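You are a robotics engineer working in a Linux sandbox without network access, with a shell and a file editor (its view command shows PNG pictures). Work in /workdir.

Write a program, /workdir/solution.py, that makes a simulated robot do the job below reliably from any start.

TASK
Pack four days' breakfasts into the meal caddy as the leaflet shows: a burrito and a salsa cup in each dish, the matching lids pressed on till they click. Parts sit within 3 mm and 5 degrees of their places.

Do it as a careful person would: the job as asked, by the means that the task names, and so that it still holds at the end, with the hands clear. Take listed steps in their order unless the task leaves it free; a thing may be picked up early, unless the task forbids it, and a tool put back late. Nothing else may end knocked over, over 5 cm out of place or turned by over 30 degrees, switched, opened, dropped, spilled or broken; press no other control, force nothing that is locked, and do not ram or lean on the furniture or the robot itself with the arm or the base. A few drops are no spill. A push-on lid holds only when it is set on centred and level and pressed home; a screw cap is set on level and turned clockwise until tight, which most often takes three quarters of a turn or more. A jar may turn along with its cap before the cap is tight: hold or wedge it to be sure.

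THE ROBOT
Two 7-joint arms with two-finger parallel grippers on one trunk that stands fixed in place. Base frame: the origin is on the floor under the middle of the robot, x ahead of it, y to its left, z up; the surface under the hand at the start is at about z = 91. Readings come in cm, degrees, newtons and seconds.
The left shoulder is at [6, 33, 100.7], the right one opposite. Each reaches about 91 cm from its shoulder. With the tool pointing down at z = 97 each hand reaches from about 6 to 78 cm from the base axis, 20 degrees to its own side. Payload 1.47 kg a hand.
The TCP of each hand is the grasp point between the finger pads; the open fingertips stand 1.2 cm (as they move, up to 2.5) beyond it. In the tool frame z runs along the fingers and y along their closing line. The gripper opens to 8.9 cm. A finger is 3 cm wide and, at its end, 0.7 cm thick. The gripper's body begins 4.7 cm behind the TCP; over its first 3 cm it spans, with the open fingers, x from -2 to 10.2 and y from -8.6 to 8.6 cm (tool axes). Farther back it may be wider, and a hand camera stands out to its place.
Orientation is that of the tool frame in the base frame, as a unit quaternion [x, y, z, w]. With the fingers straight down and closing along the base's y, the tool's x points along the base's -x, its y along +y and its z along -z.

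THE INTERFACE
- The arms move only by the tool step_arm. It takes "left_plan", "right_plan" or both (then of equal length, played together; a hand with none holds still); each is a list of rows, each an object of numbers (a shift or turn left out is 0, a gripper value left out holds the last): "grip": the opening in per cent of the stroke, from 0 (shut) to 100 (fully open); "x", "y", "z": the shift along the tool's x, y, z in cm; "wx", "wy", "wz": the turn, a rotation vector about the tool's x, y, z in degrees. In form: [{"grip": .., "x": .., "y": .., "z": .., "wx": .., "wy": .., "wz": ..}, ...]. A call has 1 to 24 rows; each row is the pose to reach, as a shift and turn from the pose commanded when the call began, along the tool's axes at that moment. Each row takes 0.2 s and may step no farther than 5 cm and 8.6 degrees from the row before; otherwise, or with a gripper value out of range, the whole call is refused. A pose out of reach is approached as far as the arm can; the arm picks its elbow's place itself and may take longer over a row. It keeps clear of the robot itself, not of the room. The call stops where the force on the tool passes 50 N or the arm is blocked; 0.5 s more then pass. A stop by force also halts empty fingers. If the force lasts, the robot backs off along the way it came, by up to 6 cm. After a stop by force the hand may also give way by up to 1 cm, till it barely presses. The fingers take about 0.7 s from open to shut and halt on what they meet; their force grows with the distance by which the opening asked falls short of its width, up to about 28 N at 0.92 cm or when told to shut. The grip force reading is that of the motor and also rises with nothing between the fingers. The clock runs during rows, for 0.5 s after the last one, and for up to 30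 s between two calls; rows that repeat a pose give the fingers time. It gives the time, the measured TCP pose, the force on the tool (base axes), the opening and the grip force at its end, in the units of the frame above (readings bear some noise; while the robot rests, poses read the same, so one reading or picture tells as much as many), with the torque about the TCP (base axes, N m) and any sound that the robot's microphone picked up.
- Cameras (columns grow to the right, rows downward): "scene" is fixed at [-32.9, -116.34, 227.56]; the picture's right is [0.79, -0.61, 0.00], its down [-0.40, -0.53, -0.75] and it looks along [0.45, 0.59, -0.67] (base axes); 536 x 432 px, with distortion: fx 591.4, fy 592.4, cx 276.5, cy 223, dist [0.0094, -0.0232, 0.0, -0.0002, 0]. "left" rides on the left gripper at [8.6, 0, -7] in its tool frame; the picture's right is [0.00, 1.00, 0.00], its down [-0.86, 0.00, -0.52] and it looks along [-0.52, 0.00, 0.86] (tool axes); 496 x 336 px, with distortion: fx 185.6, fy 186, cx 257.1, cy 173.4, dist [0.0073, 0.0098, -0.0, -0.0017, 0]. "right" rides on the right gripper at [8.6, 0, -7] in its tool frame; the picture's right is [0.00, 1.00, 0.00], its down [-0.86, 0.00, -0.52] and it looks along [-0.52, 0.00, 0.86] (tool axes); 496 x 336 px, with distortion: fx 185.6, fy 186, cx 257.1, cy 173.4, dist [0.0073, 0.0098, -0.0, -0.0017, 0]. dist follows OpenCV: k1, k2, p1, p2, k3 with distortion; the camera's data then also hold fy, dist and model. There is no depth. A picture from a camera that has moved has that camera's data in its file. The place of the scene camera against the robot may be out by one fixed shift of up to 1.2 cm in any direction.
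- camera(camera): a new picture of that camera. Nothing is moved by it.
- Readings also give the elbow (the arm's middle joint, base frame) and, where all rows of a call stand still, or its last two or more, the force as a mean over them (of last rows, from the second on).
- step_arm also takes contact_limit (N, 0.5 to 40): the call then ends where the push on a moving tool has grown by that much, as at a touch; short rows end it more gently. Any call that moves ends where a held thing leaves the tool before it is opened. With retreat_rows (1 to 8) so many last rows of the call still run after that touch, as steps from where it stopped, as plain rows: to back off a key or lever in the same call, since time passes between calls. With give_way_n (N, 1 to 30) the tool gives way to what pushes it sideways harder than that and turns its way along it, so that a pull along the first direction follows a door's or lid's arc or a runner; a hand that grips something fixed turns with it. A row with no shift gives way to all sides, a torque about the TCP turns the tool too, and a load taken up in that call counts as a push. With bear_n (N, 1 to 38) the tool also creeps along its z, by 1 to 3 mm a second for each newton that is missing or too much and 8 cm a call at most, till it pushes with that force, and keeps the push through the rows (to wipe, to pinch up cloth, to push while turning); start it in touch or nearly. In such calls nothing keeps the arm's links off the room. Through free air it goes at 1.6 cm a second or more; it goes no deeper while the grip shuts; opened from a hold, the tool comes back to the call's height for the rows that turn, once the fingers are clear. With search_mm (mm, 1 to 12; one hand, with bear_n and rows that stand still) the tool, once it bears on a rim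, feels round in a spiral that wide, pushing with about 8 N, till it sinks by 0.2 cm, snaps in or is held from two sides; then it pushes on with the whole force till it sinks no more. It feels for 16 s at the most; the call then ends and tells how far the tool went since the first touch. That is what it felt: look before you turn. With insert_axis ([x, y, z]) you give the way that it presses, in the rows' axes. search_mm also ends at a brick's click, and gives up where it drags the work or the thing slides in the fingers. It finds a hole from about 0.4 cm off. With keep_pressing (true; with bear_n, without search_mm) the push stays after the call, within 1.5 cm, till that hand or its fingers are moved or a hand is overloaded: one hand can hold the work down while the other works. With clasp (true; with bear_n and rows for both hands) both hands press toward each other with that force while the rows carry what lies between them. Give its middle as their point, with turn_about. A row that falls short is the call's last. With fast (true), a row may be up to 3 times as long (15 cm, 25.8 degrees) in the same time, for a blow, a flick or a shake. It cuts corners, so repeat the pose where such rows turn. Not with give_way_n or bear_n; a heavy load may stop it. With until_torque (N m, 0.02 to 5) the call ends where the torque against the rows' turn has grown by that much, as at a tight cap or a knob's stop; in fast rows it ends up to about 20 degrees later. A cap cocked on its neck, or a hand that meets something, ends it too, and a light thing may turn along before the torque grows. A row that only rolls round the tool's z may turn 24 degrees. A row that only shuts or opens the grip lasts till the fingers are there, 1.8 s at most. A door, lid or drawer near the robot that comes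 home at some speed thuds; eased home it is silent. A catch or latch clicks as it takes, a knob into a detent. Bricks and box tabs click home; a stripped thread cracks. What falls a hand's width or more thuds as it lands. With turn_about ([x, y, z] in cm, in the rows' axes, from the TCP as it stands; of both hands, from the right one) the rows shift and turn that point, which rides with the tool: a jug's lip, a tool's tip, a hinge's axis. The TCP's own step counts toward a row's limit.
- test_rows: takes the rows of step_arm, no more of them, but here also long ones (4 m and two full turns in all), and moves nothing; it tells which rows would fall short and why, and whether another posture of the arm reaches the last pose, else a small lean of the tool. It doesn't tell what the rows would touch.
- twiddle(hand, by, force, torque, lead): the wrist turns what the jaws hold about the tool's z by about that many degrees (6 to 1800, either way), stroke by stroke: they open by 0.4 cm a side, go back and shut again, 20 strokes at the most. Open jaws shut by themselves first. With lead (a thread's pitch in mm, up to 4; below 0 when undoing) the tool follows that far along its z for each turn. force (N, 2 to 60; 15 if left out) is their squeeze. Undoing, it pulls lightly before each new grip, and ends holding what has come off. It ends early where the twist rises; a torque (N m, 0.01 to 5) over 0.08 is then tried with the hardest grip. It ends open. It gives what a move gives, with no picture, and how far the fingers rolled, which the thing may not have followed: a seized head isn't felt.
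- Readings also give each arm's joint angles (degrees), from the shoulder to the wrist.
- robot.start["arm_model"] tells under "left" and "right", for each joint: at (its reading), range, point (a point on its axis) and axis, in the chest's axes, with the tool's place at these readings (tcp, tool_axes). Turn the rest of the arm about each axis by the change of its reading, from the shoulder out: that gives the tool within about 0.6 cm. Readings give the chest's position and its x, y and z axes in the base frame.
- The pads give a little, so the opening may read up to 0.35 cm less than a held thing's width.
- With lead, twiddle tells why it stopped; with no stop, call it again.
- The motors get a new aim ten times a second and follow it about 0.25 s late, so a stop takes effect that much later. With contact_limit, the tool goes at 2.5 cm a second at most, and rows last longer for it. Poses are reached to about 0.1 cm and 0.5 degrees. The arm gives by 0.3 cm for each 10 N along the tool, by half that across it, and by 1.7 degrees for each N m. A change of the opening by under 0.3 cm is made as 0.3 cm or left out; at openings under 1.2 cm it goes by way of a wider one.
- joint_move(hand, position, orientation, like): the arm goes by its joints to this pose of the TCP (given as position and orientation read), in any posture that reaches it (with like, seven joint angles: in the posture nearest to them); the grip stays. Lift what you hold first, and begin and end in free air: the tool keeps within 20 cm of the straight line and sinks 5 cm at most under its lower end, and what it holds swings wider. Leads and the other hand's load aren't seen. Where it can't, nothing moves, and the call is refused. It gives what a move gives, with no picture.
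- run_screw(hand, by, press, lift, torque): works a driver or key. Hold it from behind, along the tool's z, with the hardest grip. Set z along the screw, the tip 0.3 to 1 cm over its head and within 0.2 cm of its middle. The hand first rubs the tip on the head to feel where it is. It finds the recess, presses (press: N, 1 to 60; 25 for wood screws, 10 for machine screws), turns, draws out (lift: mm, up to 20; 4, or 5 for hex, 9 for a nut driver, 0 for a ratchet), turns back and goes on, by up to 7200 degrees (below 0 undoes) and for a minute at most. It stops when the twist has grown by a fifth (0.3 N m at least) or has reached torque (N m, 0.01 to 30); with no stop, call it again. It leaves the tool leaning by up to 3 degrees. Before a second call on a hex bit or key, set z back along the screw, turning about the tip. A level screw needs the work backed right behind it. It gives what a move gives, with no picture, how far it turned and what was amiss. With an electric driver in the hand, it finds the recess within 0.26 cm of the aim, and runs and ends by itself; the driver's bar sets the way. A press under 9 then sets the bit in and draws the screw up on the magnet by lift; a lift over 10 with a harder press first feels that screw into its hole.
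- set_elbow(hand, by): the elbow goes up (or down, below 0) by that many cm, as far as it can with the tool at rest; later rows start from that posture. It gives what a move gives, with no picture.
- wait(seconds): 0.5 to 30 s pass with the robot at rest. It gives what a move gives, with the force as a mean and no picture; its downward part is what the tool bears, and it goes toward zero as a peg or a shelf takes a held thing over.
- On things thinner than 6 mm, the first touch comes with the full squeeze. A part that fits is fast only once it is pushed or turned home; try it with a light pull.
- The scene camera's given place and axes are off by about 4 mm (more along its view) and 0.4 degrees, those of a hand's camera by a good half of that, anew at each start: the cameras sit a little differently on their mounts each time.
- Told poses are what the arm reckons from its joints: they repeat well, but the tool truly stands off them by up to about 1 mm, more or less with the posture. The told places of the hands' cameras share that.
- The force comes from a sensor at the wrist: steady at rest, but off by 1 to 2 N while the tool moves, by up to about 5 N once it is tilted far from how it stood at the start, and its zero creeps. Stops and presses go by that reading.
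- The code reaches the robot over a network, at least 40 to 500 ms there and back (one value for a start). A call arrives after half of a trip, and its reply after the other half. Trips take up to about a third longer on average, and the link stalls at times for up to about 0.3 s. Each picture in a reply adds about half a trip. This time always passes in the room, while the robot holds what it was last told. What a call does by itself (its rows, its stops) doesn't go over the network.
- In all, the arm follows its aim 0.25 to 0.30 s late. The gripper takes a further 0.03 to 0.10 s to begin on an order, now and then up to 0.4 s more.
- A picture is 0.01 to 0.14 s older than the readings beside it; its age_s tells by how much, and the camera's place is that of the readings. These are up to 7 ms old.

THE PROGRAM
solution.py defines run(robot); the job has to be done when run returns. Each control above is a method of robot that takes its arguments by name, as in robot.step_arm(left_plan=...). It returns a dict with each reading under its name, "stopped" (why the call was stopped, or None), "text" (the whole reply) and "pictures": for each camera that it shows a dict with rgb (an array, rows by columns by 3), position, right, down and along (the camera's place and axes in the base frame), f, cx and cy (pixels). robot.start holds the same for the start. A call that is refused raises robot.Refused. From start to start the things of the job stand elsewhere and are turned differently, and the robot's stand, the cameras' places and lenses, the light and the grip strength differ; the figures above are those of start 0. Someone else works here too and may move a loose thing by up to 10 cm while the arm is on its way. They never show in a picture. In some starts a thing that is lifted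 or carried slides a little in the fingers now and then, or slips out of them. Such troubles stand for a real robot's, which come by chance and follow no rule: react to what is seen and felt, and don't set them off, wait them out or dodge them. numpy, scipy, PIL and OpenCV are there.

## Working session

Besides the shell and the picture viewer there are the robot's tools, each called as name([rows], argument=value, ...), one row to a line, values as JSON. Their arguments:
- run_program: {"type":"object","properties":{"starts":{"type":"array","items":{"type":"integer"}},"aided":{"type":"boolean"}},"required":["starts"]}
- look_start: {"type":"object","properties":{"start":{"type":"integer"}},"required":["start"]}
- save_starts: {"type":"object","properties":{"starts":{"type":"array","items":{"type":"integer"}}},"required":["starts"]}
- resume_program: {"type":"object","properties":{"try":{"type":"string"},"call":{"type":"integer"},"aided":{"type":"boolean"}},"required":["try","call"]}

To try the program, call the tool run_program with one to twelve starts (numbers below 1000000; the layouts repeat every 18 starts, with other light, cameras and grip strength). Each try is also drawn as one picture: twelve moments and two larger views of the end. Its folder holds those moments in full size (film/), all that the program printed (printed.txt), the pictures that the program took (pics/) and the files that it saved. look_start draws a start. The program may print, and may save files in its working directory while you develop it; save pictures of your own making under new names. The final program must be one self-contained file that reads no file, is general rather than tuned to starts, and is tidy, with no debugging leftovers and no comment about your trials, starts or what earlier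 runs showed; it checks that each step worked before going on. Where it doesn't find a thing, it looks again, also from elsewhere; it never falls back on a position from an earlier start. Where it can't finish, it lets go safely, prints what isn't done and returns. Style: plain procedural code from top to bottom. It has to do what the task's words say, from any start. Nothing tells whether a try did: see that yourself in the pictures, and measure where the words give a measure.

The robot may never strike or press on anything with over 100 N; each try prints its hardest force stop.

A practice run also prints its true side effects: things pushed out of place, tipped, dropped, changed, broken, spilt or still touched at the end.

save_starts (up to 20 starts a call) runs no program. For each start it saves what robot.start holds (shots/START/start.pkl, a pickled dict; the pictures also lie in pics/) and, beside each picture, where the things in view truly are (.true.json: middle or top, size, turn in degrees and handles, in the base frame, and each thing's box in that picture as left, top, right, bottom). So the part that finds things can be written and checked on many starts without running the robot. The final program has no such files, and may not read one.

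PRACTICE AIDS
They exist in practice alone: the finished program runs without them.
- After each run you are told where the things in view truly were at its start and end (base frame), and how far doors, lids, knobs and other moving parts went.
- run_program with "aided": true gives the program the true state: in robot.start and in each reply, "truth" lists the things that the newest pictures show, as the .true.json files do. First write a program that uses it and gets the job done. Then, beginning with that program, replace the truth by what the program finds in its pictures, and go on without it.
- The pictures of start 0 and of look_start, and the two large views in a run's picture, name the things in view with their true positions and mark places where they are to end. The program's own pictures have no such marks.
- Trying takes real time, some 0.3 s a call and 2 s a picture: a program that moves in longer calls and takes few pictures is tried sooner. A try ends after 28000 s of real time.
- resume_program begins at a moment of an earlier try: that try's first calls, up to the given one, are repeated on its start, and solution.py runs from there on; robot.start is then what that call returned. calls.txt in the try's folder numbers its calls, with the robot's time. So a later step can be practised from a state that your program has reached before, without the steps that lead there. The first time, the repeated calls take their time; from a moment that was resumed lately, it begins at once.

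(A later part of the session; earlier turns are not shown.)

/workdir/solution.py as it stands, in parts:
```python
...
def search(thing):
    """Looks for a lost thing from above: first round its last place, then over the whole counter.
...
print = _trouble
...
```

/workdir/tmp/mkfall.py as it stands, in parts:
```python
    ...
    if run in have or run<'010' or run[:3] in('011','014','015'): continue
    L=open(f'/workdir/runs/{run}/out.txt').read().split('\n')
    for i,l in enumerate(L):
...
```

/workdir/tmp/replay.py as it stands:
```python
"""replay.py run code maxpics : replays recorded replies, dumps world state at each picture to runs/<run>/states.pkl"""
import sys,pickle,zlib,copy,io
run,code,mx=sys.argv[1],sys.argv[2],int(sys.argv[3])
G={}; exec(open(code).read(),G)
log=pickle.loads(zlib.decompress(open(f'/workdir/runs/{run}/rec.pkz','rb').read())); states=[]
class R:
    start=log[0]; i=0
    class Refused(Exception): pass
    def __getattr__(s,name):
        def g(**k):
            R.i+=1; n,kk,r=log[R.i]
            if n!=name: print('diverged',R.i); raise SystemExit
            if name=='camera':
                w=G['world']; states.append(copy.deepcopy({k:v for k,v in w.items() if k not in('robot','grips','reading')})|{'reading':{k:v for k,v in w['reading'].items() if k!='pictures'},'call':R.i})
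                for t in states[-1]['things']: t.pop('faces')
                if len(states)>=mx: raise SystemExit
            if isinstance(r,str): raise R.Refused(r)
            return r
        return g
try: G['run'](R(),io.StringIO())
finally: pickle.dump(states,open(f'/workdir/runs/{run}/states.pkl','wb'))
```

```bash
cd /workdir && (for r in 54 57 61 71; do python3 tmp/replay.py 018_start$r runs/018_start$r/solution.py 999 > /dev/null 2>&1; done &); cat > tmp/story.py <<'E'
"""story.py run [t0 t1]: compact story of the mishaps"""
import sys,re
for run in [a for a in sys.argv[1:] if 'start' in a]:
    run=run.split('/')[-1]; T=[float(a) for a in sys.argv[1:] if 'start' not in a] or [0,9999]; L=open(f'/workdir/runs/{run}/out.txt').read().split('\n')
    hit={m[1] for l in L for m in [re.search(r'(?:TROUBLE|TIPPED|TESTOFF) (\w+ \w+)',l)] if m}; cur=None; out=''
    for l in L:
        if not l or not T[0]<=float(l.split()[0])<=T[1] or float(l.split()[0])<20: continue
        l=re.sub(r' +',' ',l.strip()); t='%.0f'%float(l.split()[0]); m=re.search(r'(?:PLAN|FALLEN|TROUBLE|TIPPED|WAYOUT) (\w+ \w+)',l)
        if m and m[1]!=cur:
            cur=m[1]
            if cur in hit: out+='\n  '+cur+':'
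        if cur not in hit: continue
        e=re.search(r'est-true \[(.*?)\].*tilt (\d+)',l); tr='=%s e%.1f'%(e[2],sum(float(x)**2 for x in e[1].split())**.5) if e else ''
        if 'PLAN' in l: out+=' %s P%s%.0f%s'%(t,l.split()[6][0],float(l.split()[8]),l.split(')')[-1].replace(' RELAY','R').replace(' ',''))
        elif 'FALLEN' in l: out+=' F[z%.0f t%.0f%s]'%(*map(float,re.search(r'\S+ \S+ (\S+) y\S+ t([\d.]+)\)',l).groups()),tr) if 'True' in l else ' F-'
        elif ' roll ' in l: out+=' r%s'%l.split()[2]
        elif 'TROUBLE' in l: out+=' %s !%s!'%(t,l.split(':')[-1].strip()[:24])
        elif 'TIPPED' in l: out+=' TIP'
        elif 'WAYOUT' in l: out+=' SLIDE'
        elif 'eased' in l: out+=' eased'+('' if 'None' in l else '(stop)')
        elif 'UNREACH' in l: out+='u'
        elif ' put ' in l: out+=' put'+'LOST'*('LOST' in l)+tr
        elif 'HEARD' in l: out+=' <%s>'%l.split('HEARD ')[1]
    print(run+out)
E
python3 tmp/story.py runs/018*
```

```text
018_start54
  THU dish: 34 Pl4 put=0 e0.1
  THU burrito: TIP r0 F[z-0 t0=0 e0.1] 91 Pr1 r0 put=0 e0.3
  THU cup: 116 Pr32R180 TIP F[z1 t80=78 e0.3] 155 Pr12 put=0 e0.2 180 Pr0 put=0 e0.1
  THU lid: 203 !no grip can reach it! 212 Pr0 put <snap>
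  Not done: 251 !MON dish, TUE dish, WED !
018_start57
  THU dish: 35 Pl2 put=0 e0.1
  THU burrito: TIP r-180 F[z4 t180]u 98 Pl29R-180 r180 eased(stop) TIP r0 F[z0 t0=0 e0.0] 131 Pl2 r0 put=0 e0.1
  THU cup: 183 Pr32R180 TIP F[z1 t80=78 e0.3] 207 Pr13 put=0 e0.1 235 Pr0 put=0 e0.1
  THU lid: 261 Pr32R180 eased TIP F[z4 t178] F[z4 t180] 309 Pr32R180 eased TIP F[z0 t0] 348 Pr3 put <snap>
  Not done: 401 !MON dish, TUE dish, WED !
018_start61
  THU dish: 35 Pl1 put=0 e0.1
  THU burrito: 64 Pl33R180 90 !the arm fell short! 91 !the arm fell short! r-180 F[z4 t180=180 e0.1] 105 Pr28R-180 r-180 eased(stop) TIP r0 F[z-0 t0=0 e0.1] 144 Pr1 r0 put=0 e0.2
  THU cup: 171 Pr32R180 TIP F[z1 t80=78 e0.1] 211 Pr10 put=0 e0.1
018_start71
  WED dish: 31 Pl2 put=0 e0.1
  WED burrito: TIP r0 F[z-0 t0=0 e0.2] 82 Pl4 r0 put=0 e0.0
  WED cup: 123 Pr32R180 TIP F[z1 t81=78 e0.2] 144 Pr15 put=0 e0.3
  WED lid: 178 !no grip can reach it! 183 Pr0 put=0 e0.2 <snap>
  Not done: 216 !MON dish, TUE dish, THU !
```

```bash
cd /workdir && wc -l src/*.py && cat build.sh && ls runs | tail -8
```

```text
  251 src/a_model.py
  557 src/b_vision.py
  409 src/c_motion.py
  341 src/d_job.py
 1558 total
#!/bin/sh
# ./build.sh dev|clean|stressed
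cat src/a_model.py src/b_vision.py src/c_motion.py src/d_job.py > tmp/clean.py
cat tmp/clean.py tmp/devtail.py > tmp/dev.py
(cat tmp/dev.py tmp/stress.py; echo "LIMITS[:] = 18, 1200") > tmp/stressed.py
cp tmp/$1.py solution.py
017_start63
017_start65
017_start70
017_start71
018_start54
018_start57
018_start61
018_start71
```

```bash
cd /workdir && cat src/d_job.py
```

```text
# ---------------------------------------------------------------- the job

# How far across and along its dish a part may show off its place.
LEEWAY = {"dish": (0.35, 0.35), "burrito": (0.25, 0.25), "cup": (0.22, 0.22), "lid": (0.25, 0.3)}


def name_of(thing):
    return thing["kind"] if thing["day"] is None else DAYS[thing["day"]] + " " + thing["kind"]


def survey():
    """Looks over the counter with both hands, trues up the cameras and finds all the things."""
    views = [make_view(hand, world["reading"]["pictures"][hand]) for hand in SIDE]
    middle = []
    for hand, side in SIDE.items():
        straighten(hand, tool_at((44, 48 * side, COUNTER + 25), 0, 31))
        views.append(snapshot(hand))
    for hand, side in SIDE.items():
        for x, y in ((60, 42), (57, 15)):
            move(hand, [tool_at((x, y * side, COUNTER + 25), 0, 31)], STROKE)
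            views.append(snapshot(hand))
        middle.append(views[-1])
    match_readings(views)
    calibrate(views, (0.8, 0.5, 0.3, 0.15))
    for thing in world["things"]:
        find(thing, views)
    calibrate(views, (0.6, 0.4, 0.25, 0.15, 0.1))
    for thing in world["things"]:
        if thing["lost"]:
            find(thing, views)
    world["leaflet"] = find_leaflet(middle)
    if world["leaflet"] is None or not others():
        raise RuntimeError("the counter doesn't show the things of the job")
    feet = np.vstack([carried(t["pose"], foot_points(t["kind"])) for t in others()])
    world["counter"] = feet[:, :2].min(0), feet[:, :2].max(0)


def hand_for(x, y):
    """The hand that gets over a spot with the least trouble."""
    if abs(y) > 22:
        return "left" if y > 0 else "right"
    return min(SIDE, key=lambda hand: apart(tool_now(hand), frame((x, y, 0))))


def search(thing):
    """Looks for a lost thing from above: first round its last place, then over the whole counter.

    A dropped part that shows far from its last place stays lost till it has been seen from close by."""
    stations = [(x, y, 24) for x, y in ((46, 0), (46, 45), (64, 45), (62, 0), (64, -45), (46, -45))]
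    if thing["pose"] is not None:
        x, y = thing["pose"][:2, 3]
        stations = [(x, y, 14), (x - 5, y + 7, 16), (x + 5, y - 7, 20)] + stations
    views, last, is_part = [], thing["pose"], thing["day"] is not None
    for x, y, height in stations:
        views = views[-2:] + [look_down_on(hand_for(x, y), x, y, height)]
        stands = not thing["dropped"] and find(thing, views[-1:], 0.74 if is_part and thing["tries"] < 8 else 0.55)
        if stands or is_part and len(views) > 1 and find_fallen(thing, views):
            take_in(views[-1], thing)
            thing["lost"] = thing["dropped"] and apart(last, thing["pose"]) > 12
            return
    thing["tries"] += 3
    raise RuntimeError("the " + name_of(thing) + " can't be found")


def is_in_place(thing):
    if thing["lost"]:
        return False
    goal = place_of(thing)
    across, along, up = offset(goal, thing["pose"])[:3]
    turn = abs(wrapped(yaw_of(thing["pose"]) - yaw_of(goal)))
    turn = {"cup": 0, "burrito": min(turn, 180 - turn)}.get(thing["kind"], turn)
    return (norm(np.divide((across, along), LEEWAY[thing["kind"]])) < 1
            and abs(up) < 0.3 and turn < 3.5 and thing["pose"][2, 2] > 0.998)


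def viewpoint(thing, plan, tool):
    """Where to hover by the tool's goal; over a dish, so that the camera sees all of its rim."""
    pose = raised(tool, HOVER)
    if plan["spot"] is None and thing["kind"] in ("burrito", "cup"):
        dish = the("dish", thing["day"])["pose"]
        eye = offset(dish, pose @ world["mount"][plan["hand"]])[:2]
        wanted = np.clip(eye - offset(dish, pose)[:2], (-1.5, -8), (1.5, 8))
        pose = shifted(pose, *dish[:2, :2] @ (wanted - eye))
    return within_reach(plan["hand"], pose, 0.5)


def check_dish(lid, plan):
    """Measures a dish while no lid hides it; False if it no longer holds its breakfast."""
    hand = plan["hand"]
    travel(hand, viewpoint(lid, plan, place_of(lid) @ plan["grip"]), STROKE)
    take_in(snapshot(hand))
    return not the("caddy")["lost"] and all(the(kind, lid["day"])["packed"] for kind in ("dish", "burrito", "cup"))


def pick_up(thing, plan):
    """Takes a thing after a close look; False if the look calls for a new plan."""
    hand, planned = plan["hand"], plan["start"]
    width, squeezes, _ = hold_for(thing["kind"], plan["roll"])
    thing["pose"] = planned
    travel(hand, raised(planned @ plan["grip"], HOVER), width + 1.6)
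    view = snapshot(hand)
    if not follow(thing, view) and doubt(thing, view) > 0.3:
        thing["lost"] = not find(thing, [view]) if is_level(planned) else doubt(thing, view) > 0.8
    take_in(view, thing)
    orient(thing, [view])
    change = offset(planned, thing["pose"])
    if thing["lost"] or norm(change[:3]) > 1 or norm(change[3:]) > 6:
        return False
    tool = thing["pose"] @ plan["grip"]
    if not move(hand, [raised(tool, HOVER - 1), tool], opening_for(thing, tool, width), step=0.5, contact_limit=4):
        if tool_now(hand)[2, 3] > tool[2, 3] + 0.7:
            thing["lost"] = True
            raise RuntimeError("the fingers met something on the way down")
        draw_up(hand, 0.15)
    for squeeze in squeezes:
        gap, force = set_gap(hand, width + 0.2, width - squeeze)
        if force > 2.6:
            break
    if gap > width + 0.45 or force < 1:
        thing["lost"] = True
        raise RuntimeError("the fingers didn't close on it")
    _, along, up, pitch, _, _ = offset(tool_now(hand) @ inv(plan["grip"]), thing["pose"])
    world.update({"held": thing, "hand": hand, "clicked": False, "bias": np.eye(4),
                  "in hand": inv(plan["grip"]) @ frame((0, along, up), (pitch, 0, 0))})
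    if is_level(planned):
        view = snapshot(hand)
        shown = fit_in_fingers(thing, view)
        if shown is not None and apart(shown, thing["pose"]) < 0.6:
            world["bias"] = inv(shown) @ view["tool"] @ world["in hand"]
    move(hand, [raised(tool, HOVER)], step=2.5)
    return True


def line_up(thing, plan):
    """Looks at the held thing and its goal from close by; gives the tool's goal."""
    hand, caddy = plan["hand"], the("caddy")
    for _ in range(5):
        if caddy["lost"] and plan["spot"] is None:
            find(caddy, [look_down_on(hand, *caddy["pose"][:2, 3], 22)])
            continue
        aim = goal_of(thing, plan) @ inv(world["in hand"])
        travel(hand, viewpoint(thing, plan, aim))
        view = snapshot(hand)
        follow_held(thing, view)
        take_in(view, thing)
        tool = goal_of(thing, plan) @ inv(world["in hand"])
        change = offset(aim, tool)
        if norm(change[:3]) < 1 and norm(change[3:]) < 4 and not (caddy["lost"] and plan["spot"] is None):
            return tool
    raise RuntimeError("it can't be lined up with its place")


def lower(thing, plan, tool):
    """Lowers the held thing gently, the fingers staying over a dish's rim; gives how far it fell short."""
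    hand, last = plan["hand"], -0.3
    if plan["spot"] is None and thing["kind"] in IN_DISH:
        tips = carried(tool, hand_points(plan["width"]))[:, 2].min()
        last = max(last, the("dish", thing["day"])["pose"][2, 3] + SIZES["dish"][2] + 0.15 - tips)
    rest = max(last, 0)
    if apart(tool_now(hand), raised(tool, HOVER)) > 1:
        travel(hand, raised(tool, HOVER))
    if move(hand, [raised(tool, HOVER - 1), raised(tool, rest + 1.3)], step=0.5, contact_limit=4):
        move(hand, [raised(tool, rest + 1), raised(tool, last)], step=0.12,
             contact_limit=4 if thing["kind"] == "dish" else 2.3)
    return tool_now(hand)[2, 3] - tool[2, 3] - rest


def put_down(thing, plan):
    """Sets the held thing in its place, anew if it catches on an edge, and looks how it lies."""
    hand, width = plan["hand"], plan["width"]
    nudges = ((0, 0), (0, 0), (0, -0.13), (0, 0.13), (0.12, 0), (-0.12, 0), (0, 0))
    for count, nudge in enumerate(nudges, 1):
        tool = shifted(line_up(thing, plan), *goal_of(thing, plan)[:2, :2] @ nudge)
        short = lower(thing, plan, tool)
        seated = short < (0.2 if thing["kind"] in ("dish", "lid") else 0.6)
        if seated or plan["spot"] is not None or count == len(nudges) and short < 1:
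            break
        move(hand, [raised(tool, HOVER)])
    else:
        thing["tries"] += 3
        raise RuntimeError("something is in its way")
    world["held"], thing["dropped"] = None, False
    set_gap(hand, width + 0.25)
    set_gap(hand, min(opening_for(thing, raised(tool_now(hand), 0.5), width), width + 1.2))
    draw_up(hand, tool[2, 3] + HOVER - tool_now(hand)[2, 3])
    travel(hand, viewpoint(thing, plan, tool), STROKE)
    view = snapshot(hand)
    thing["pose"] = levelled(thing, thing["pose"])
    take_in(view, thing)
    pose, share = fit(thing, thing["pose"], [view], level_slack(0.5, 3), 0.5)
    thing.update({"pose": pose} if share > 0.5 else {"lost": True})


def ease_over(thing, hand):
    """Lays down a long part that stands on its far end; it pivots there and between the pads."""
    _, l, h = SIZES[thing["kind"]]
    tool, down = tool_now(hand), -np.sign(thing["pose"][2, 1])
    pinch, axis = tool[:3] @ (0, 0, 1.2, 1), down * thing["pose"][:3, 0]
    length = norm(thing["pose"][:3] @ (0, down * (l - h / 2), h / 2, 1) - pinch)
    first, last = np.degrees(np.arccos(np.clip(np.array([pinch[2] - COUNTER - h / 2, 0.5]) / length, 0, 0.97)))
    arms = [frame(turn=axis * angle)[:3, 2] * length for angle in np.linspace(first, last, 11)]
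    stops = [frame(pinch + arm - arms[0], -axis * 5 * k) @ shifted(tool, *-pinch) for k, arm in enumerate(arms)]
    move(hand, stops[1:], contact_limit=6 if thing["kind"] == "burrito" else 15)


def tip_upright(thing, plan):
    """Sets a rolled part on the counter, leaning toward upright, and lets it tip from the fingers."""
    hand, tool = plan["hand"], goal_of(thing, plan) @ plan["grip"]
    travel(hand, raised(tool, HOVER))
    move(hand, [tool, shifted(tool, z=-4.5)], step=(0.5, 0.2), contact_limit=2.5)
    if is_on_back(plan["roll"]) and thing["kind"] != "cup":
        ease_over(thing, hand)
    world["held"], thing["lost"], thing["dropped"] = None, True, True
    set_gap(hand, plan["width"] + 0.7)
    draw_up(hand, HOVER + 3)


def slide_free(thing):
    """With the fingertips on top, draws a hemmed-in part into the open; False if there is no call for that."""
    way = way_out(thing)
    if not way.any():
        return False
    top = FLOORS["dish"] if thing["kind"] == "dish" else SIZES[thing["kind"]][2]
    hand, tool = fingertips_on(thing, top, 1.5, yaw_of(thing["pose"]) + np.array((90, -90)))
    make_way_for(hand)
    travel(hand, raised(tool, HOVER), 1.5)
    move(hand, [raised(tool, 1), raised(tool, -1.5)], step=(0.5, 0.12), contact_limit=3)
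    move(hand, [shifted(tool_now(hand), *way)], step=0.4, bear_n=4)
    draw_up(hand, HOVER)
    thing.update(pose=shifted(thing["pose"], *way), lost=True, dropped=True)
    return True


def press(lid):
    """Presses on the middle of a lid with the shut fingers; True once it has clicked."""
    hand, tool = fingertips_on(lid, SIZES["lid"][2], 0, range(-90, 91, 15))
    make_way_for(hand)
    for force in (25, 33):
        if not world["clicked"]:
            travel(hand, raised(tool, 2), 0)
            move(hand, [raised(tool, 0.4), raised(tool, -3.8)], step=(0.6, 0.22), contact_limit=force)
            draw_up(hand, 3)
    if world["clicked"]:
        lid["pose"] = shifted(place_of(lid), z=-0.08)
    return world["clicked"]


def set_aside(hand, thing):
    """Lowers a held thing onto the nearest free spot that the hand can reach, or else where it is."""
    move(hand, [raised(tool_now(hand), max(COUNTER + HOVER - thing["pose"][2, 3], 0))])
    for spot in free_spots(thing):
        spin = frame(turn=(0, 0, yaw_of(thing["pose"]) if thing["kind"] == "cup" else 0))
        tool = spot @ spin @ inv(world["in hand"])
        if (abs(wrist_roll(hand, tool)) < 150 and 2 < spare_reach(hand, raised(tool, HOVER)) < 44
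                and clearance(carried(tool, hand_points(6.5)), thing).min() > 0.2):
            travel(hand, raised(tool, HOVER))
            break
    move(hand, [shifted(tool_now(hand), z=COUNTER - 0.5 - thing["pose"][2, 3])], step=0.25, contact_limit=2.5)


def recover():
    """After a mishap: sets down what is still held, opens the fingers and lifts the hands clear."""
    thing = world["held"]
    if thing:
        attempt(name_of(thing), set_aside, world["hand"], thing)
        thing["lost"], world["held"] = True, None
    for hand in SIDE:
        if tool_now(hand)[2, 3] < COUNTER + 12:
            attempt(hand + " hand", set_gap, hand, min(world["reading"][hand + "_finger_gap"] + 0.9, STROKE))
            attempt(hand + " hand", draw_up, hand, HOVER + 3)
        attempt(hand + " hand", park, hand)


def work_on(thing):
    """One go at a part: find it, move it toward its place, and press it on if it is a lid."""
    for needed in (the("caddy"), thing):
        if needed["lost"]:
            search(needed)
            return
    if not is_in_place(thing) or thing["kind"] == "lid":
        if slide_free(thing):
            return
        plan = choose_plan(thing)
        if thing["kind"] == "lid" and plan["spot"] is None and not check_dish(thing, plan):
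            return
        if not pick_up(thing, plan):
            return
        if plan["roll"]:
            tip_upright(thing, plan)
        else:
            put_down(thing, plan)
    thing["packed"] = is_in_place(thing) and (thing["kind"] != "lid" or press(thing))
    if not waiting(thing["kind"]):
        middle = the("caddy")["pose"][:2, 3]
        take_in(look_down_on(hand_for(*middle), *middle, 17))


def waiting(kind):
    """The parts of a step that aren't packed yet but can be."""
    earlier = list(STEPS)[:list(STEPS).index(kind)]
    return [t for t in world["things"] if t["kind"] == kind and not t["packed"] and t["tries"] < 22
            and all(the(k, t["day"])["packed"] for k in (earlier if kind == "lid" else earlier[:1]))]


def difficulty(thing):
    """Lost parts come first, then those that lie on others, then the ones begun or easy to grip."""
    if thing["lost"] or the("caddy")["lost"]:
        return -np.inf
    if thing["pose"][2, 3] > COUNTER + 0.8:
        return -thing["pose"][2, 3]
    cost = plans_to(thing, thing["pose"], place_of(thing), True)[0]["cost"]
    return min(cost, 30) + grip_costs(thing, 0, thing["pose"]).min() - 20 * (thing["tries"] > 0 and thing["mishaps"] < 3)


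def pack():
    """Goes through the leaflet's steps, and in each takes the part that is easiest to grip first."""
    while the("caddy")["tries"] < 9 and any(waiting(kind) for kind in STEPS):
        thing = min(next(waiting(kind) for kind in STEPS if waiting(kind)), key=difficulty)
        thing["tries"] += 1
        if not attempt(name_of(thing), work_on, thing):
            thing["mishaps"] += 1
            recover()
    for lid in (t for t in world["things"] if t["kind"] == "lid" and t["packed"] and world["popped"]):
        world["clicked"] = False
        attempt(name_of(lid), press, lid)


def run(robot):
    world.clear()
    world.update({"robot": robot, "reading": robot.start, "held": None, "hand": None, "in hand": None,
                  "clicked": False, "popped": False, "grips": {}, "skin": np.zeros((2, 90, 57)),
                  "mount": {}, "offsets": {hand: [] for hand in SIDE}})
    world["told mount"] = {h: inv(tool_read(h)) @ camera_pose(robot.start["pictures"][h]) for h in SIDE}
    parts = [new_thing(kind, colour, day) for kind in STEPS for day, colour in enumerate(STEPS[kind])]
    world["things"] = [new_thing("caddy", "white"), new_thing("tray", "red")] + parts
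    if attempt("survey", survey):
        pack()
        for hand in SIDE:
            attempt(hand + " hand", park, hand)
    missing = [name_of(part) for part in parts if not part["packed"]]
    print("Not done: " + ", ".join(missing) if missing else "All four breakfasts are packed and their lids clicked.")
```

```bash
cd /workdir && cat src/c_motion.py
```

```text
# ---------------------------------------------------------------- moving

def tool_at(place, heading, tilt):
    """The tool pointing down with its camera toward the heading, leant so that the camera rises."""
    return frame(place, (0, 0, heading)) @ frame(turn=(0, -tilt, 0)) @ frame(turn=(180, 0, 0))


def tool_now(hand):
    """The tool's pose as last read, less the steady offset between the readings and the pictures."""
    pose, error = tool_read(hand), np.median(world["offsets"][hand][-12:], 0)
    return frame(pose[:3, 3] - error[:3], -error[3:]) @ shifted(pose, *-pose[:3, 3])


def shoulder(hand):
    return np.array([6, 33 * SIDE[hand], 100.7])


def bearing(hand, tools):
    way = tools[..., :3, 3] - shoulder(hand)
    return np.degrees(np.arctan2(way[..., 1], way[..., 0]))


def wrist_roll(hand, tools):
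    """About what the last joint reads with the tool in these poses."""
    return SIDE[hand] * wrapped(yaw_of(tools) + 180 - bearing(hand, tools))


def spare_reach(hand, tools):
    """How much farther the arm could stretch."""
    axis = tools[..., :3, 2]
    way = shoulder(hand) - tools[..., :3, 3] + 24.68 * axis
    along = (way * axis).sum(-1)
    return 64.88 - np.hypot(along, norm(way - along[..., None] * axis, axis=-1) - 7.6)


def within_reach(hand, pose, spare):
    """That pose, drawn toward the shoulder till the arm has this much reach to spare."""
    while spare_reach(hand, pose) < spare:
        pose = shifted(pose, *0.01 * (shoulder(hand) - pose[:3, 3])[:2])
    return pose


def path_through(hand, stops, step, turn=7.5):
    """Poses from the first stop through the others, with the wrist turning the way it can."""
    poses = []
    for a, b, length in zip(stops, stops[1:], np.broadcast_to(step, len(stops) - 1)):
        swing = bearing(hand, b) - bearing(hand, a) + SIDE[hand] * (wrist_roll(hand, b) - wrist_roll(hand, a))
        lean = offset(frame(turn=(0, 0, swing)) @ a, b)[3:]
        way = b[:3, 3] - a[:3, 3]
        count = int(max(norm(way) / length, np.hypot(swing, norm(lean)) / turn)) + 1
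        for share in np.arange(1, count + 1) / count:
            poses.append(frame(turn=(0, 0, swing * share)) @ a @ frame(turn=lean * share))
            poses[-1][:3, 3] = a[:3, 3] + way * share
    return poses


def rows_for(hand, poses, gap=None):
    grip = {} if gap is None else {"grip": float(min(100, 100 * gap / STROKE))}
    steps = [offset(tool_now(hand), pose).tolist() for pose in poses]
    return {hand + "_plan": [dict(zip(("x", "y", "z", "wx", "wy", "wz"), step), **grip) for step in steps]}


def attempt(label, action, *arguments):
    """Runs an action; prints what went wrong and gives False if it fails."""
    try:
        action(*arguments)
        return True
    except (RuntimeError, world["robot"].Refused) as trouble:
        print(label + ":", trouble)
        return False


def note(hand, reply):
    """Keeps the readings of a reply; raises RuntimeError if the move went wrong."""
    world["reading"], held, stop = reply, world["held"], reply["stopped"] or ""
    world["clicked"] |= "snap" in str(reply.get("heard"))
    world["popped"] |= "pop" in str(reply.get("heard"))
    if held:
        held["pose"] = tool_now(world["hand"]) @ world["in hand"]
    if "left the tool" in stop and held:
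        held["lost"], held["dropped"], world["held"] = True, True, None
        raise RuntimeError("it slipped out of the fingers")
    if any("out of reach" in key for key in reply):
        raise RuntimeError("the arm fell short")
    if stop and "as much as was asked" not in stop and "left the tool" not in stop:
        raise RuntimeError(stop)


def move(hand, stops, gap=None, step=4.5, **options):
    """Takes the tool through the stops; False if it ends early at a touch."""
    poses = path_through(hand, [tool_now(hand)] + stops, step)
    for first in range(0, len(poses), 24):
        note(hand, world["robot"].step_arm(**rows_for(hand, poses[first:first + 24], gap), **options))
        if world["reading"]["stopped"]:
            return False
    return True


def draw_up(hand, height):
    """Lifts the empty hand; a first call may end as soon as the fingers come off what they touched."""
    goal = within_reach(hand, raised(tool_now(hand), height), 0.3)
    if not move(hand, [goal]):
        move(hand, [goal])


def set_gap(hand, *gaps):
    """Moves the fingers alone through these openings; gives the one that they reach and their force."""
    note(hand, world["robot"].step_arm(**{hand + "_plan": [{"grip": float(100 * gap / STROKE)} for gap in gaps]}))
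    return world["reading"][hand + "_finger_gap"], world["reading"][hand + "_grip_force"]


def in_reach(hand, stops):
    poses = path_through(hand, [tool_now(hand)] + stops, 200, 75)
    return "every row is in reach" in world["robot"].test_rows(**rows_for(hand, poses[:24]))["text"]


def distance_to(thing, points):
    """How far points are from a thing: below 0 inside it, and infinite if they are well away."""
    local = (points - thing["pose"][:3, 3]) @ thing["pose"][:3, :3]
    near = (np.abs(local) < np.add(SIZES[thing["kind"]], 3)).all(-1)
    rows, distance = boxes(thing["kind"]), np.full(near.shape, np.inf)
    beyond = np.abs(local[near][:, None] - rows[:, :3]) - rows[:, 3:]
    distance[near] = (norm(np.maximum(beyond, 0), axis=2) + np.minimum(beyond.max(2), 0)).min(1)
    return distance


def clearance(points, *leave_out):
    """How far each point is from the counter, the wall, the leaflet and the things."""
    x, y = world["leaflet"]
    up, back = points[..., 2] - COUNTER, points[..., 0] - x
    leaflet = np.maximum(0.5 * up - 0.866 * back - 1, np.abs(points[..., 1] - y) - 24)
    room = np.minimum(np.minimum(up, 18 - back), np.maximum(leaflet, up - 28))
    for thing in others(*leave_out):
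        room = np.minimum(room, distance_to(thing, points))
    return room


def foot_points(kind):
    w, l, h = SIZES[kind]
    return grid(np.linspace(-w, w, 3), np.linspace(-l, l, 9), (0, h))


def route(hand, start, end, gap, load=None, in_hand=None):
    """Stops from start to end that keep the hand in reach, and it and its load clear of all else."""
    points = hand_points(gap)
    if load:
        points = np.r_[points, carried(in_hand, foot_points(load["kind"]))]
    best, best_room = None, -np.inf
    detours = grid((0, 1, 2, 4, 7, 11, 16), (0, 3, 6, 10, 15, 20))
    for up, back in detours[np.argsort(detours @ (3, 1))]:
        stops = [start.copy(), end.copy()]
        for stop in stops:
            stop[0, 3] = min(stop[0, 3], max(start[0, 3], end[0, 3]) - back)
            stop[2, 3] = max(stop[2, 3], min(start[2, 3], end[2, 3]) + up)
        stops = [within_reach(hand, stop, 0.3) for stop in stops]
        poses = np.array(path_through(hand, [start] + stops + [end], 2))
        rooms = clearance(carried(poses, points), load).min(1)
        rooms = np.minimum(rooms, 1.2 + 4 * spare_reach(hand, poses))
        room = rooms.min() - np.maximum(1.2 - rooms, 0).sum() / 20
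        if room > best_room + 0.05:
            best, best_room = stops, room
        if best_room > 1.15:
            break
    return [stop for stop, own in zip(best, (start, end)) if not np.allclose(stop, own)] + [end]


def travel(hand, end, gap=None):
    opening = world["reading"][hand + "_finger_gap"] if gap is None else gap
    move(hand, route(hand, tool_now(hand), end, opening, world["held"], world["in hand"]), gap)


def straighten(hand, pose):
    """Goes to a pose in free air by the joints, into a posture with the elbow over the arm's line."""
    like = [float(-SIDE[hand] * bearing(hand, pose)), -15, 0, 110, 0, 60, float(wrist_roll(hand, pose))]
    try:
        note(hand, world["robot"].joint_move(hand=hand, position=pose[:3, 3].tolist(), like=like,
                                             orientation=Rotation.from_matrix(pose[:3, :3]).as_quat().tolist()))
    except world["robot"].Refused:
        move(hand, [pose])


def park(hand):
    rest = tool_at((44, 48 * SIDE[hand], COUNTER + 25), 0, 31)
    if norm(offset(tool_now(hand), rest)) > 2:
        if attempt(hand + " hand", travel, hand, rest) or tool_now(hand)[2, 3] > COUNTER + 15:
            straighten(hand, rest)
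        else:
            raise RuntimeError("the " + hand + " hand can't make way")


def make_way_for(hand):
    park("left" if hand == "right" else "right")


def snapshot(hand):
    return make_view(hand, world["robot"].camera(camera=hand)["pictures"][hand])


def look_down_on(hand, x, y, height):
    """A picture from straight above that spot, or as near to it as the arm safely gets."""
    pose = tool_at((np.clip(x - 4, 32, world["leaflet"][0] - 2), y, COUNTER + height), 0, 31)
    make_way_for(hand)
    travel(hand, within_reach(hand, pose, 4), None if world["held"] else STROKE)
    return snapshot(hand)


# ---------------------------------------------------------------- planning grips

# The width between the pads, how much less is asked for in turn till they hold, and for each way of
# gripping how high above the foot the fingers end and how far above that they bear.
GRIPS = {"dish": (5.4, [0.5], {0.6: 1.1}), "burrito": (4.24, [0.11, 0.18, 0.3, 0.42], {1.1: 0.7, 1.75: 0.3}),
         "cup": (4.38, [0.25, 0.4], {2.15: 1.1}), "lid": (5.4, [0.45], {1.25: 1.1})}
GRIPS_ON_EDGE = {"dish": (2.2, [0.3, 0.6], {1.4: 1.1}), "lid": (3.4, [0.3, 0.6], {2.3: 1.1}),
                 "burrito": (4.3, np.arange(0.05, 1, 0.12), {1.1: 0.7, 1.5: 0.5})}
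GRIPS_ON_BACK = {"dish": (5.4, [0.2, 0.4], {0.4: 1.1}), "lid": (5.9, [0.2, 0.4, 0.7], {1.5: 1.4}),
                 "burrito": (4.3, np.arange(0.1, 0.7, 0.12), {0.7: 1.1}), "cup": (4.2, [0.1, 0.35, 0.6], {0.3: 0.4})}
TILTS = (-20, -10, 0, 10, 18, 25, 32, 39, 46, 53)


def is_on_back(roll):
    return abs(roll) > 135


def hold_for(kind, roll):
    return (GRIPS_ON_BACK if is_on_back(roll) else GRIPS_ON_EDGE if roll else GRIPS)[kind]


def grips_for(kind, roll):
    """Tool poses in the frame of a part that lies so, as an array by turn about the vertical and by style,
    and the styles: tilt along the part, shift along it, height of the fingers' ends, and lean across it.

    A part on its back is taken by one end, with the tool tilted outward to turn it end over end."""
    if (kind, roll) not in world["grips"]:
        width, _, depths = hold_for(kind, roll)
        shifts = {"cup": [0], "burrito": (0, -2.5, 2.5)}.get(kind, (0, -2.5, 2.5, -6, 6))
        styles, end = grid(TILTS, shifts, list(depths), [0]), 0
        if is_on_back(roll):
            styles, end = grid((32, 39, 46, 53, 60), [0], list(depths), [0]), min(3 - SIZES[kind][1], 0)
        elif kind != "cup":
            styles = np.r_[styles, grid((0, 18, 32), [0], [min(depths)], (-13, 13))]
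        poses = []
        for tilt, shift, low, lean in styles:
            pose, slope = tool_at((0, 0, 0), 90, tilt), np.tan(np.radians(max(abs(tilt), 0.01)))
            side = 1 if tilt >= 0 else -1
            ahead = min(depths[low] / slope, 3 * np.hypot(1, slope) - depths[low] * slope)
            corner = (0, end + shift - side * (ahead - depths[low] * slope) / 2, low)
            pose[:3, 3] = corner - pose[:3, :3] @ (-1.5 * side, 0, fingertip(width))
            pivot = frame((np.sign(lean) * (width / 2 - 0.8), 0, low))
            poses.append(pivot @ frame(turn=(0, lean, 0)) @ inv(pivot) @ pose)
        spins = np.array([frame(turn=(0, 0, a)) for a in range(0, 360, 15 if kind == "cup" else 180)])
        world["grips"][kind, roll] = about_middle(kind, (0, -roll, 0)) @ spins[:, None] @ np.array(poses), styles
    return world["grips"][kind, roll]


def opening_for(thing, tool, width):
    """The widest useful opening at which the fingers fit in beside the thing."""
    for margin in (1.6, 1.2, 0.9):
        if clearance(carried(tool, hand_points(width + margin)), thing).min() > 0.25 * margin:
            return width + margin
    return width + 0.6


def grip_costs(thing, roll, pose, in_caddy=False, with_room=True):
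    """How awkward each grip for that roll is with the thing in this pose, by hand, turn and style."""
    kind = thing["kind"]
    grips, styles = grips_for(kind, roll)
    tilt, shift, low, lean = styles.T
    tools = pose @ grips
    if in_caddy and kind == "burrito":
        tools[..., 2, 3] += 2.2 - low
    slant = np.degrees(np.arccos(np.clip(-tools[..., 2, 2], -1, 1)))
    makeshift = (lean != 0) | (shift != 0) & (kind == "burrito")
    cost = (slant / 22) ** 2 + np.where(slant > 80, np.inf, 0) + (tilt < 0) + np.abs(shift) + 12 * (low - low.min())
    cost = cost + 10 * np.abs(tools[..., 2, 1]) + np.where(makeshift, np.inf if in_caddy else 9, 0)
    if with_room:
        room = clearance(carried(tools, hand_points(hold_for(kind, roll)[0] + 0.6)), thing).min(-1)
        cost = cost + 12 * ramp(room, 0.35, -0.15) + 300 * ramp(room, -0.15, -2)
    costs = []
    for hand in SIDE:
        spare, wrist = spare_reach(hand, raised(tools, HOVER + 1)), np.abs(wrist_roll(hand, tools))
        costs.append(cost + 4 * ramp(spare, 3.5, 0.7) + 4 * ramp(spare, 40, 48) + wrist / 150
                     + 5 * ramp(wrist, 148, 168) + np.where((spare < 0.7) | (spare > 48) | (wrist > 168), np.inf, 0))
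    return np.array(costs)


def plans_to(thing, start, goal, in_caddy, with_room=True):
    """Ways of taking a thing from start to goal in one go, the easiest first; varied after mishaps."""
    kind, roll = thing["kind"], roll_of(thing["kind"], start)
    grips = grips_for(kind, roll)[0]
    taking = grip_costs(thing, roll, start, False, with_room)
    taking += 6 * max(thing["mishaps"] - 1, 0) * np.random.default_rng(thing["mishaps"]).random(taking.shape)
    cost = taking[:, :, None] + grip_costs(thing, roll, goal, in_caddy, with_room)[:, None]
    if kind != "cup":
        cost[:, (0, 1), (1, 0)] += 9 if kind == "burrito" and not roll else np.inf
    plans = []
    for hand, take, put, style in zip(*np.unravel_index(np.argsort(cost, None)[:10 if with_room else 1], cost.shape)):
        grip = grips[0 if kind == "cup" else take, style]
        plans.append({"cost": cost[hand, take, put, style], "hand": list(SIDE)[hand], "grip": grip, "roll": roll,
                      "start": start @ grips[take, style] @ inv(grip), "spin": grips[put, style] @ inv(grip),
                      "spot": None if in_caddy else goal, "width": hold_for(kind, roll)[0]})
    return plans


def on_counter(feet, inset=-2):
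    low, high = world["counter"]
    return ((feet[..., :2] > low + inset) & (feet[..., :2] < high - inset)).all((-2, -1))


def free_spots(thing, roll=0):
    """Poses on the bare counter with room round them, more for a rolled part; the nearest to it first."""
    yaws = [0] if thing["kind"] == "cup" and not roll else range(0, 360, 30)
    low, high = world["counter"]
    cells = grid(np.arange(low[0] + 3, high[0], 3), np.arange(low[1] + 3, high[1], 3))
    spots = np.array([frame((x, y, COUNTER), (0, 0, yaw)) for x, y in cells for yaw in yaws])
    feet = carried(spots, foot_points(thing["kind"])[::2] * (1.5, 1.05, 0) + (0, 0, 2))
    room = np.minimum(clearance(feet, thing) - (roll != 0), clearance(feet - (0, 0, 1), thing))
    spots = spots[on_counter(feet, 5 if roll else -2) & (room.min(-1) > 0.9)]
    return sorted(spots, key=lambda spot: apart(spot, thing["pose"]))


def leanings(kind, roll):
    """Poses on a spot in which a rolled part can be set down so that it tips toward upright."""
    _, l, h = SIZES[kind]
    if not roll:
        return [np.eye(4)]
    if not is_on_back(roll):
        poses = [about_middle(kind, (0, roll - np.clip(roll, -55, 55), 0))]
    elif kind == "cup":
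        poses = [about_middle(kind, (90, 0, 0))]
    else:
        poses = [frame((0, end * (h / 2 - l), 0), (75 * end, 0, 0)) @ frame((0, end * (l - h / 2), -h / 2))
                 for end in (1, -1)]
    return [shifted(pose, z=0.5 - carried(pose, foot_points(kind))[:, 2].min()) for pose in poses]


def plans_by_way_of_counter(thing):
    """Plans for setting a thing down where a second grip can take it to its place."""
    def legs(spot, leaning, with_room):
        first = plans_to(thing, thing["pose"], spot @ leaning, False, with_room)[0]
        second = plans_to(thing, spot @ leaning if kind == "cup" else spot, place_of(thing), True, with_room)[0]
        detour = apart(spot, thing["pose"]) + apart(spot, place_of(thing))
        return {**first, "cost": first["cost"] + min(second["cost"], 25 if roll else np.inf) + detour / 30 + 12}

    kind, roll = thing["kind"], roll_of(thing["kind"], thing["pose"])
    ways = sorted(product(free_spots(thing, roll), leanings(kind, roll)), key=lambda way: legs(*way, False)["cost"])
    return [legs(*way, True) for way in ways[:400 if thing["dropped"] else 25]]


def goal_of(thing, plan):
    return (place_of(thing) if plan["spot"] is None else plan["spot"]) @ plan["spin"]


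def choose_plan(thing):
    """The easiest plan that the arm says it can follow."""
    plans = plans_to(thing, thing["pose"], place_of(thing), True)
    plans = [plan for plan in plans if not plan["roll"]]
    for second_round in (False, True):
        if second_round or not plans or plans[0]["cost"] > 14:
            plans = sorted(plans[:10] + plans_by_way_of_counter(thing), key=lambda plan: plan["cost"])
        for plan in (p for p in plans[:14] + plans[20::12] if p["cost"] < 130):
            hand, gap = plan["hand"], plan["width"]
            take, put = plan["start"] @ plan["grip"], goal_of(thing, plan) @ plan["grip"]
            above = raised(take, HOVER)
            make_way_for(hand)
            if in_reach(hand, route(hand, tool_now(hand), above, gap) + [take]
                        + route(hand, above, raised(put, HOVER), gap, thing, inv(plan["grip"])) + [put]):
                return plan
            park(hand)
    raise RuntimeError("no grip can reach it")


def fingertips_on(thing, height, gap, headings):
    """The hand and tool pose that best set the fingertips on a thing's middle, at that height."""
    choices, half = [], SIZES[thing["kind"]][2] / 2
    for heading, tilt in grid(headings, (0, 15, 25, 35, 45, 52)):
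        tool = tool_at(thing["pose"][:3] @ (0, 0, half, 1) + (0, 0, height - half), heading, tilt)
        tool = tool @ frame((1.5 * (tilt > 0), 0, -fingertip(gap)))
        room = clearance(carried(tool, hand_points(gap)), thing).min()
        for hand in SIDE:
            cost = (tilt / 22) ** 2 + norm(offset(tool_now(hand), tool)) / 20
            cost += 50 * (room < -0.2 or abs(wrist_roll(hand, tool)) > 155)
            choices.append((cost + 3 * max(3.5 - spare_reach(hand, raised(tool, 3)), 0), hand, tool))
    return min(choices, key=lambda choice: choice[0])[1:]


def way_out(thing):
    """The level shift that best frees a part with no room for the fingers or for lifting, if any."""
    start, height = thing["pose"], SIZES[thing["kind"]][2]
    girth = foot_points(thing["kind"])[::2] * (0.75 if thing["kind"] == "cup" else 1) + (0, 0, height / 2)

    def awkwardness(pose):
        at_handle = distance_to(the("caddy"), carried(shifted(pose, z=4.2 - height / 2), girth)).min() < 0.1
        return grip_costs(thing, roll_of(thing["kind"], pose), pose).min() + 30 * at_handle

    best, best_cost = np.zeros(3), awkwardness(start) - 6
    if best_cost < 10:
        return best
    may_roll_off = thing["kind"] == "burrito" and start[2, 3] > COUNTER + 1
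    for length, angle in grid((2.5, 5, 8), range(0, 360, 180 if may_roll_off else 45)):
        way = frame(turn=(0, 0, yaw_of(start) + angle))[:3, 1] * length
        swept = carried(start, girth) + np.linspace(0, 1, 7)[:, None, None] * way
        rooms = clearance(swept, thing).min(1)
        if on_counter(swept[-1]) and rooms.min() > min(rooms[0], 0.3) - 0.15:
            cost = awkwardness(shifted(start, *way)) + length - min(rooms[-1], 1)
            if cost < best_cost:
                best, best_cost = way, cost
    return best
```

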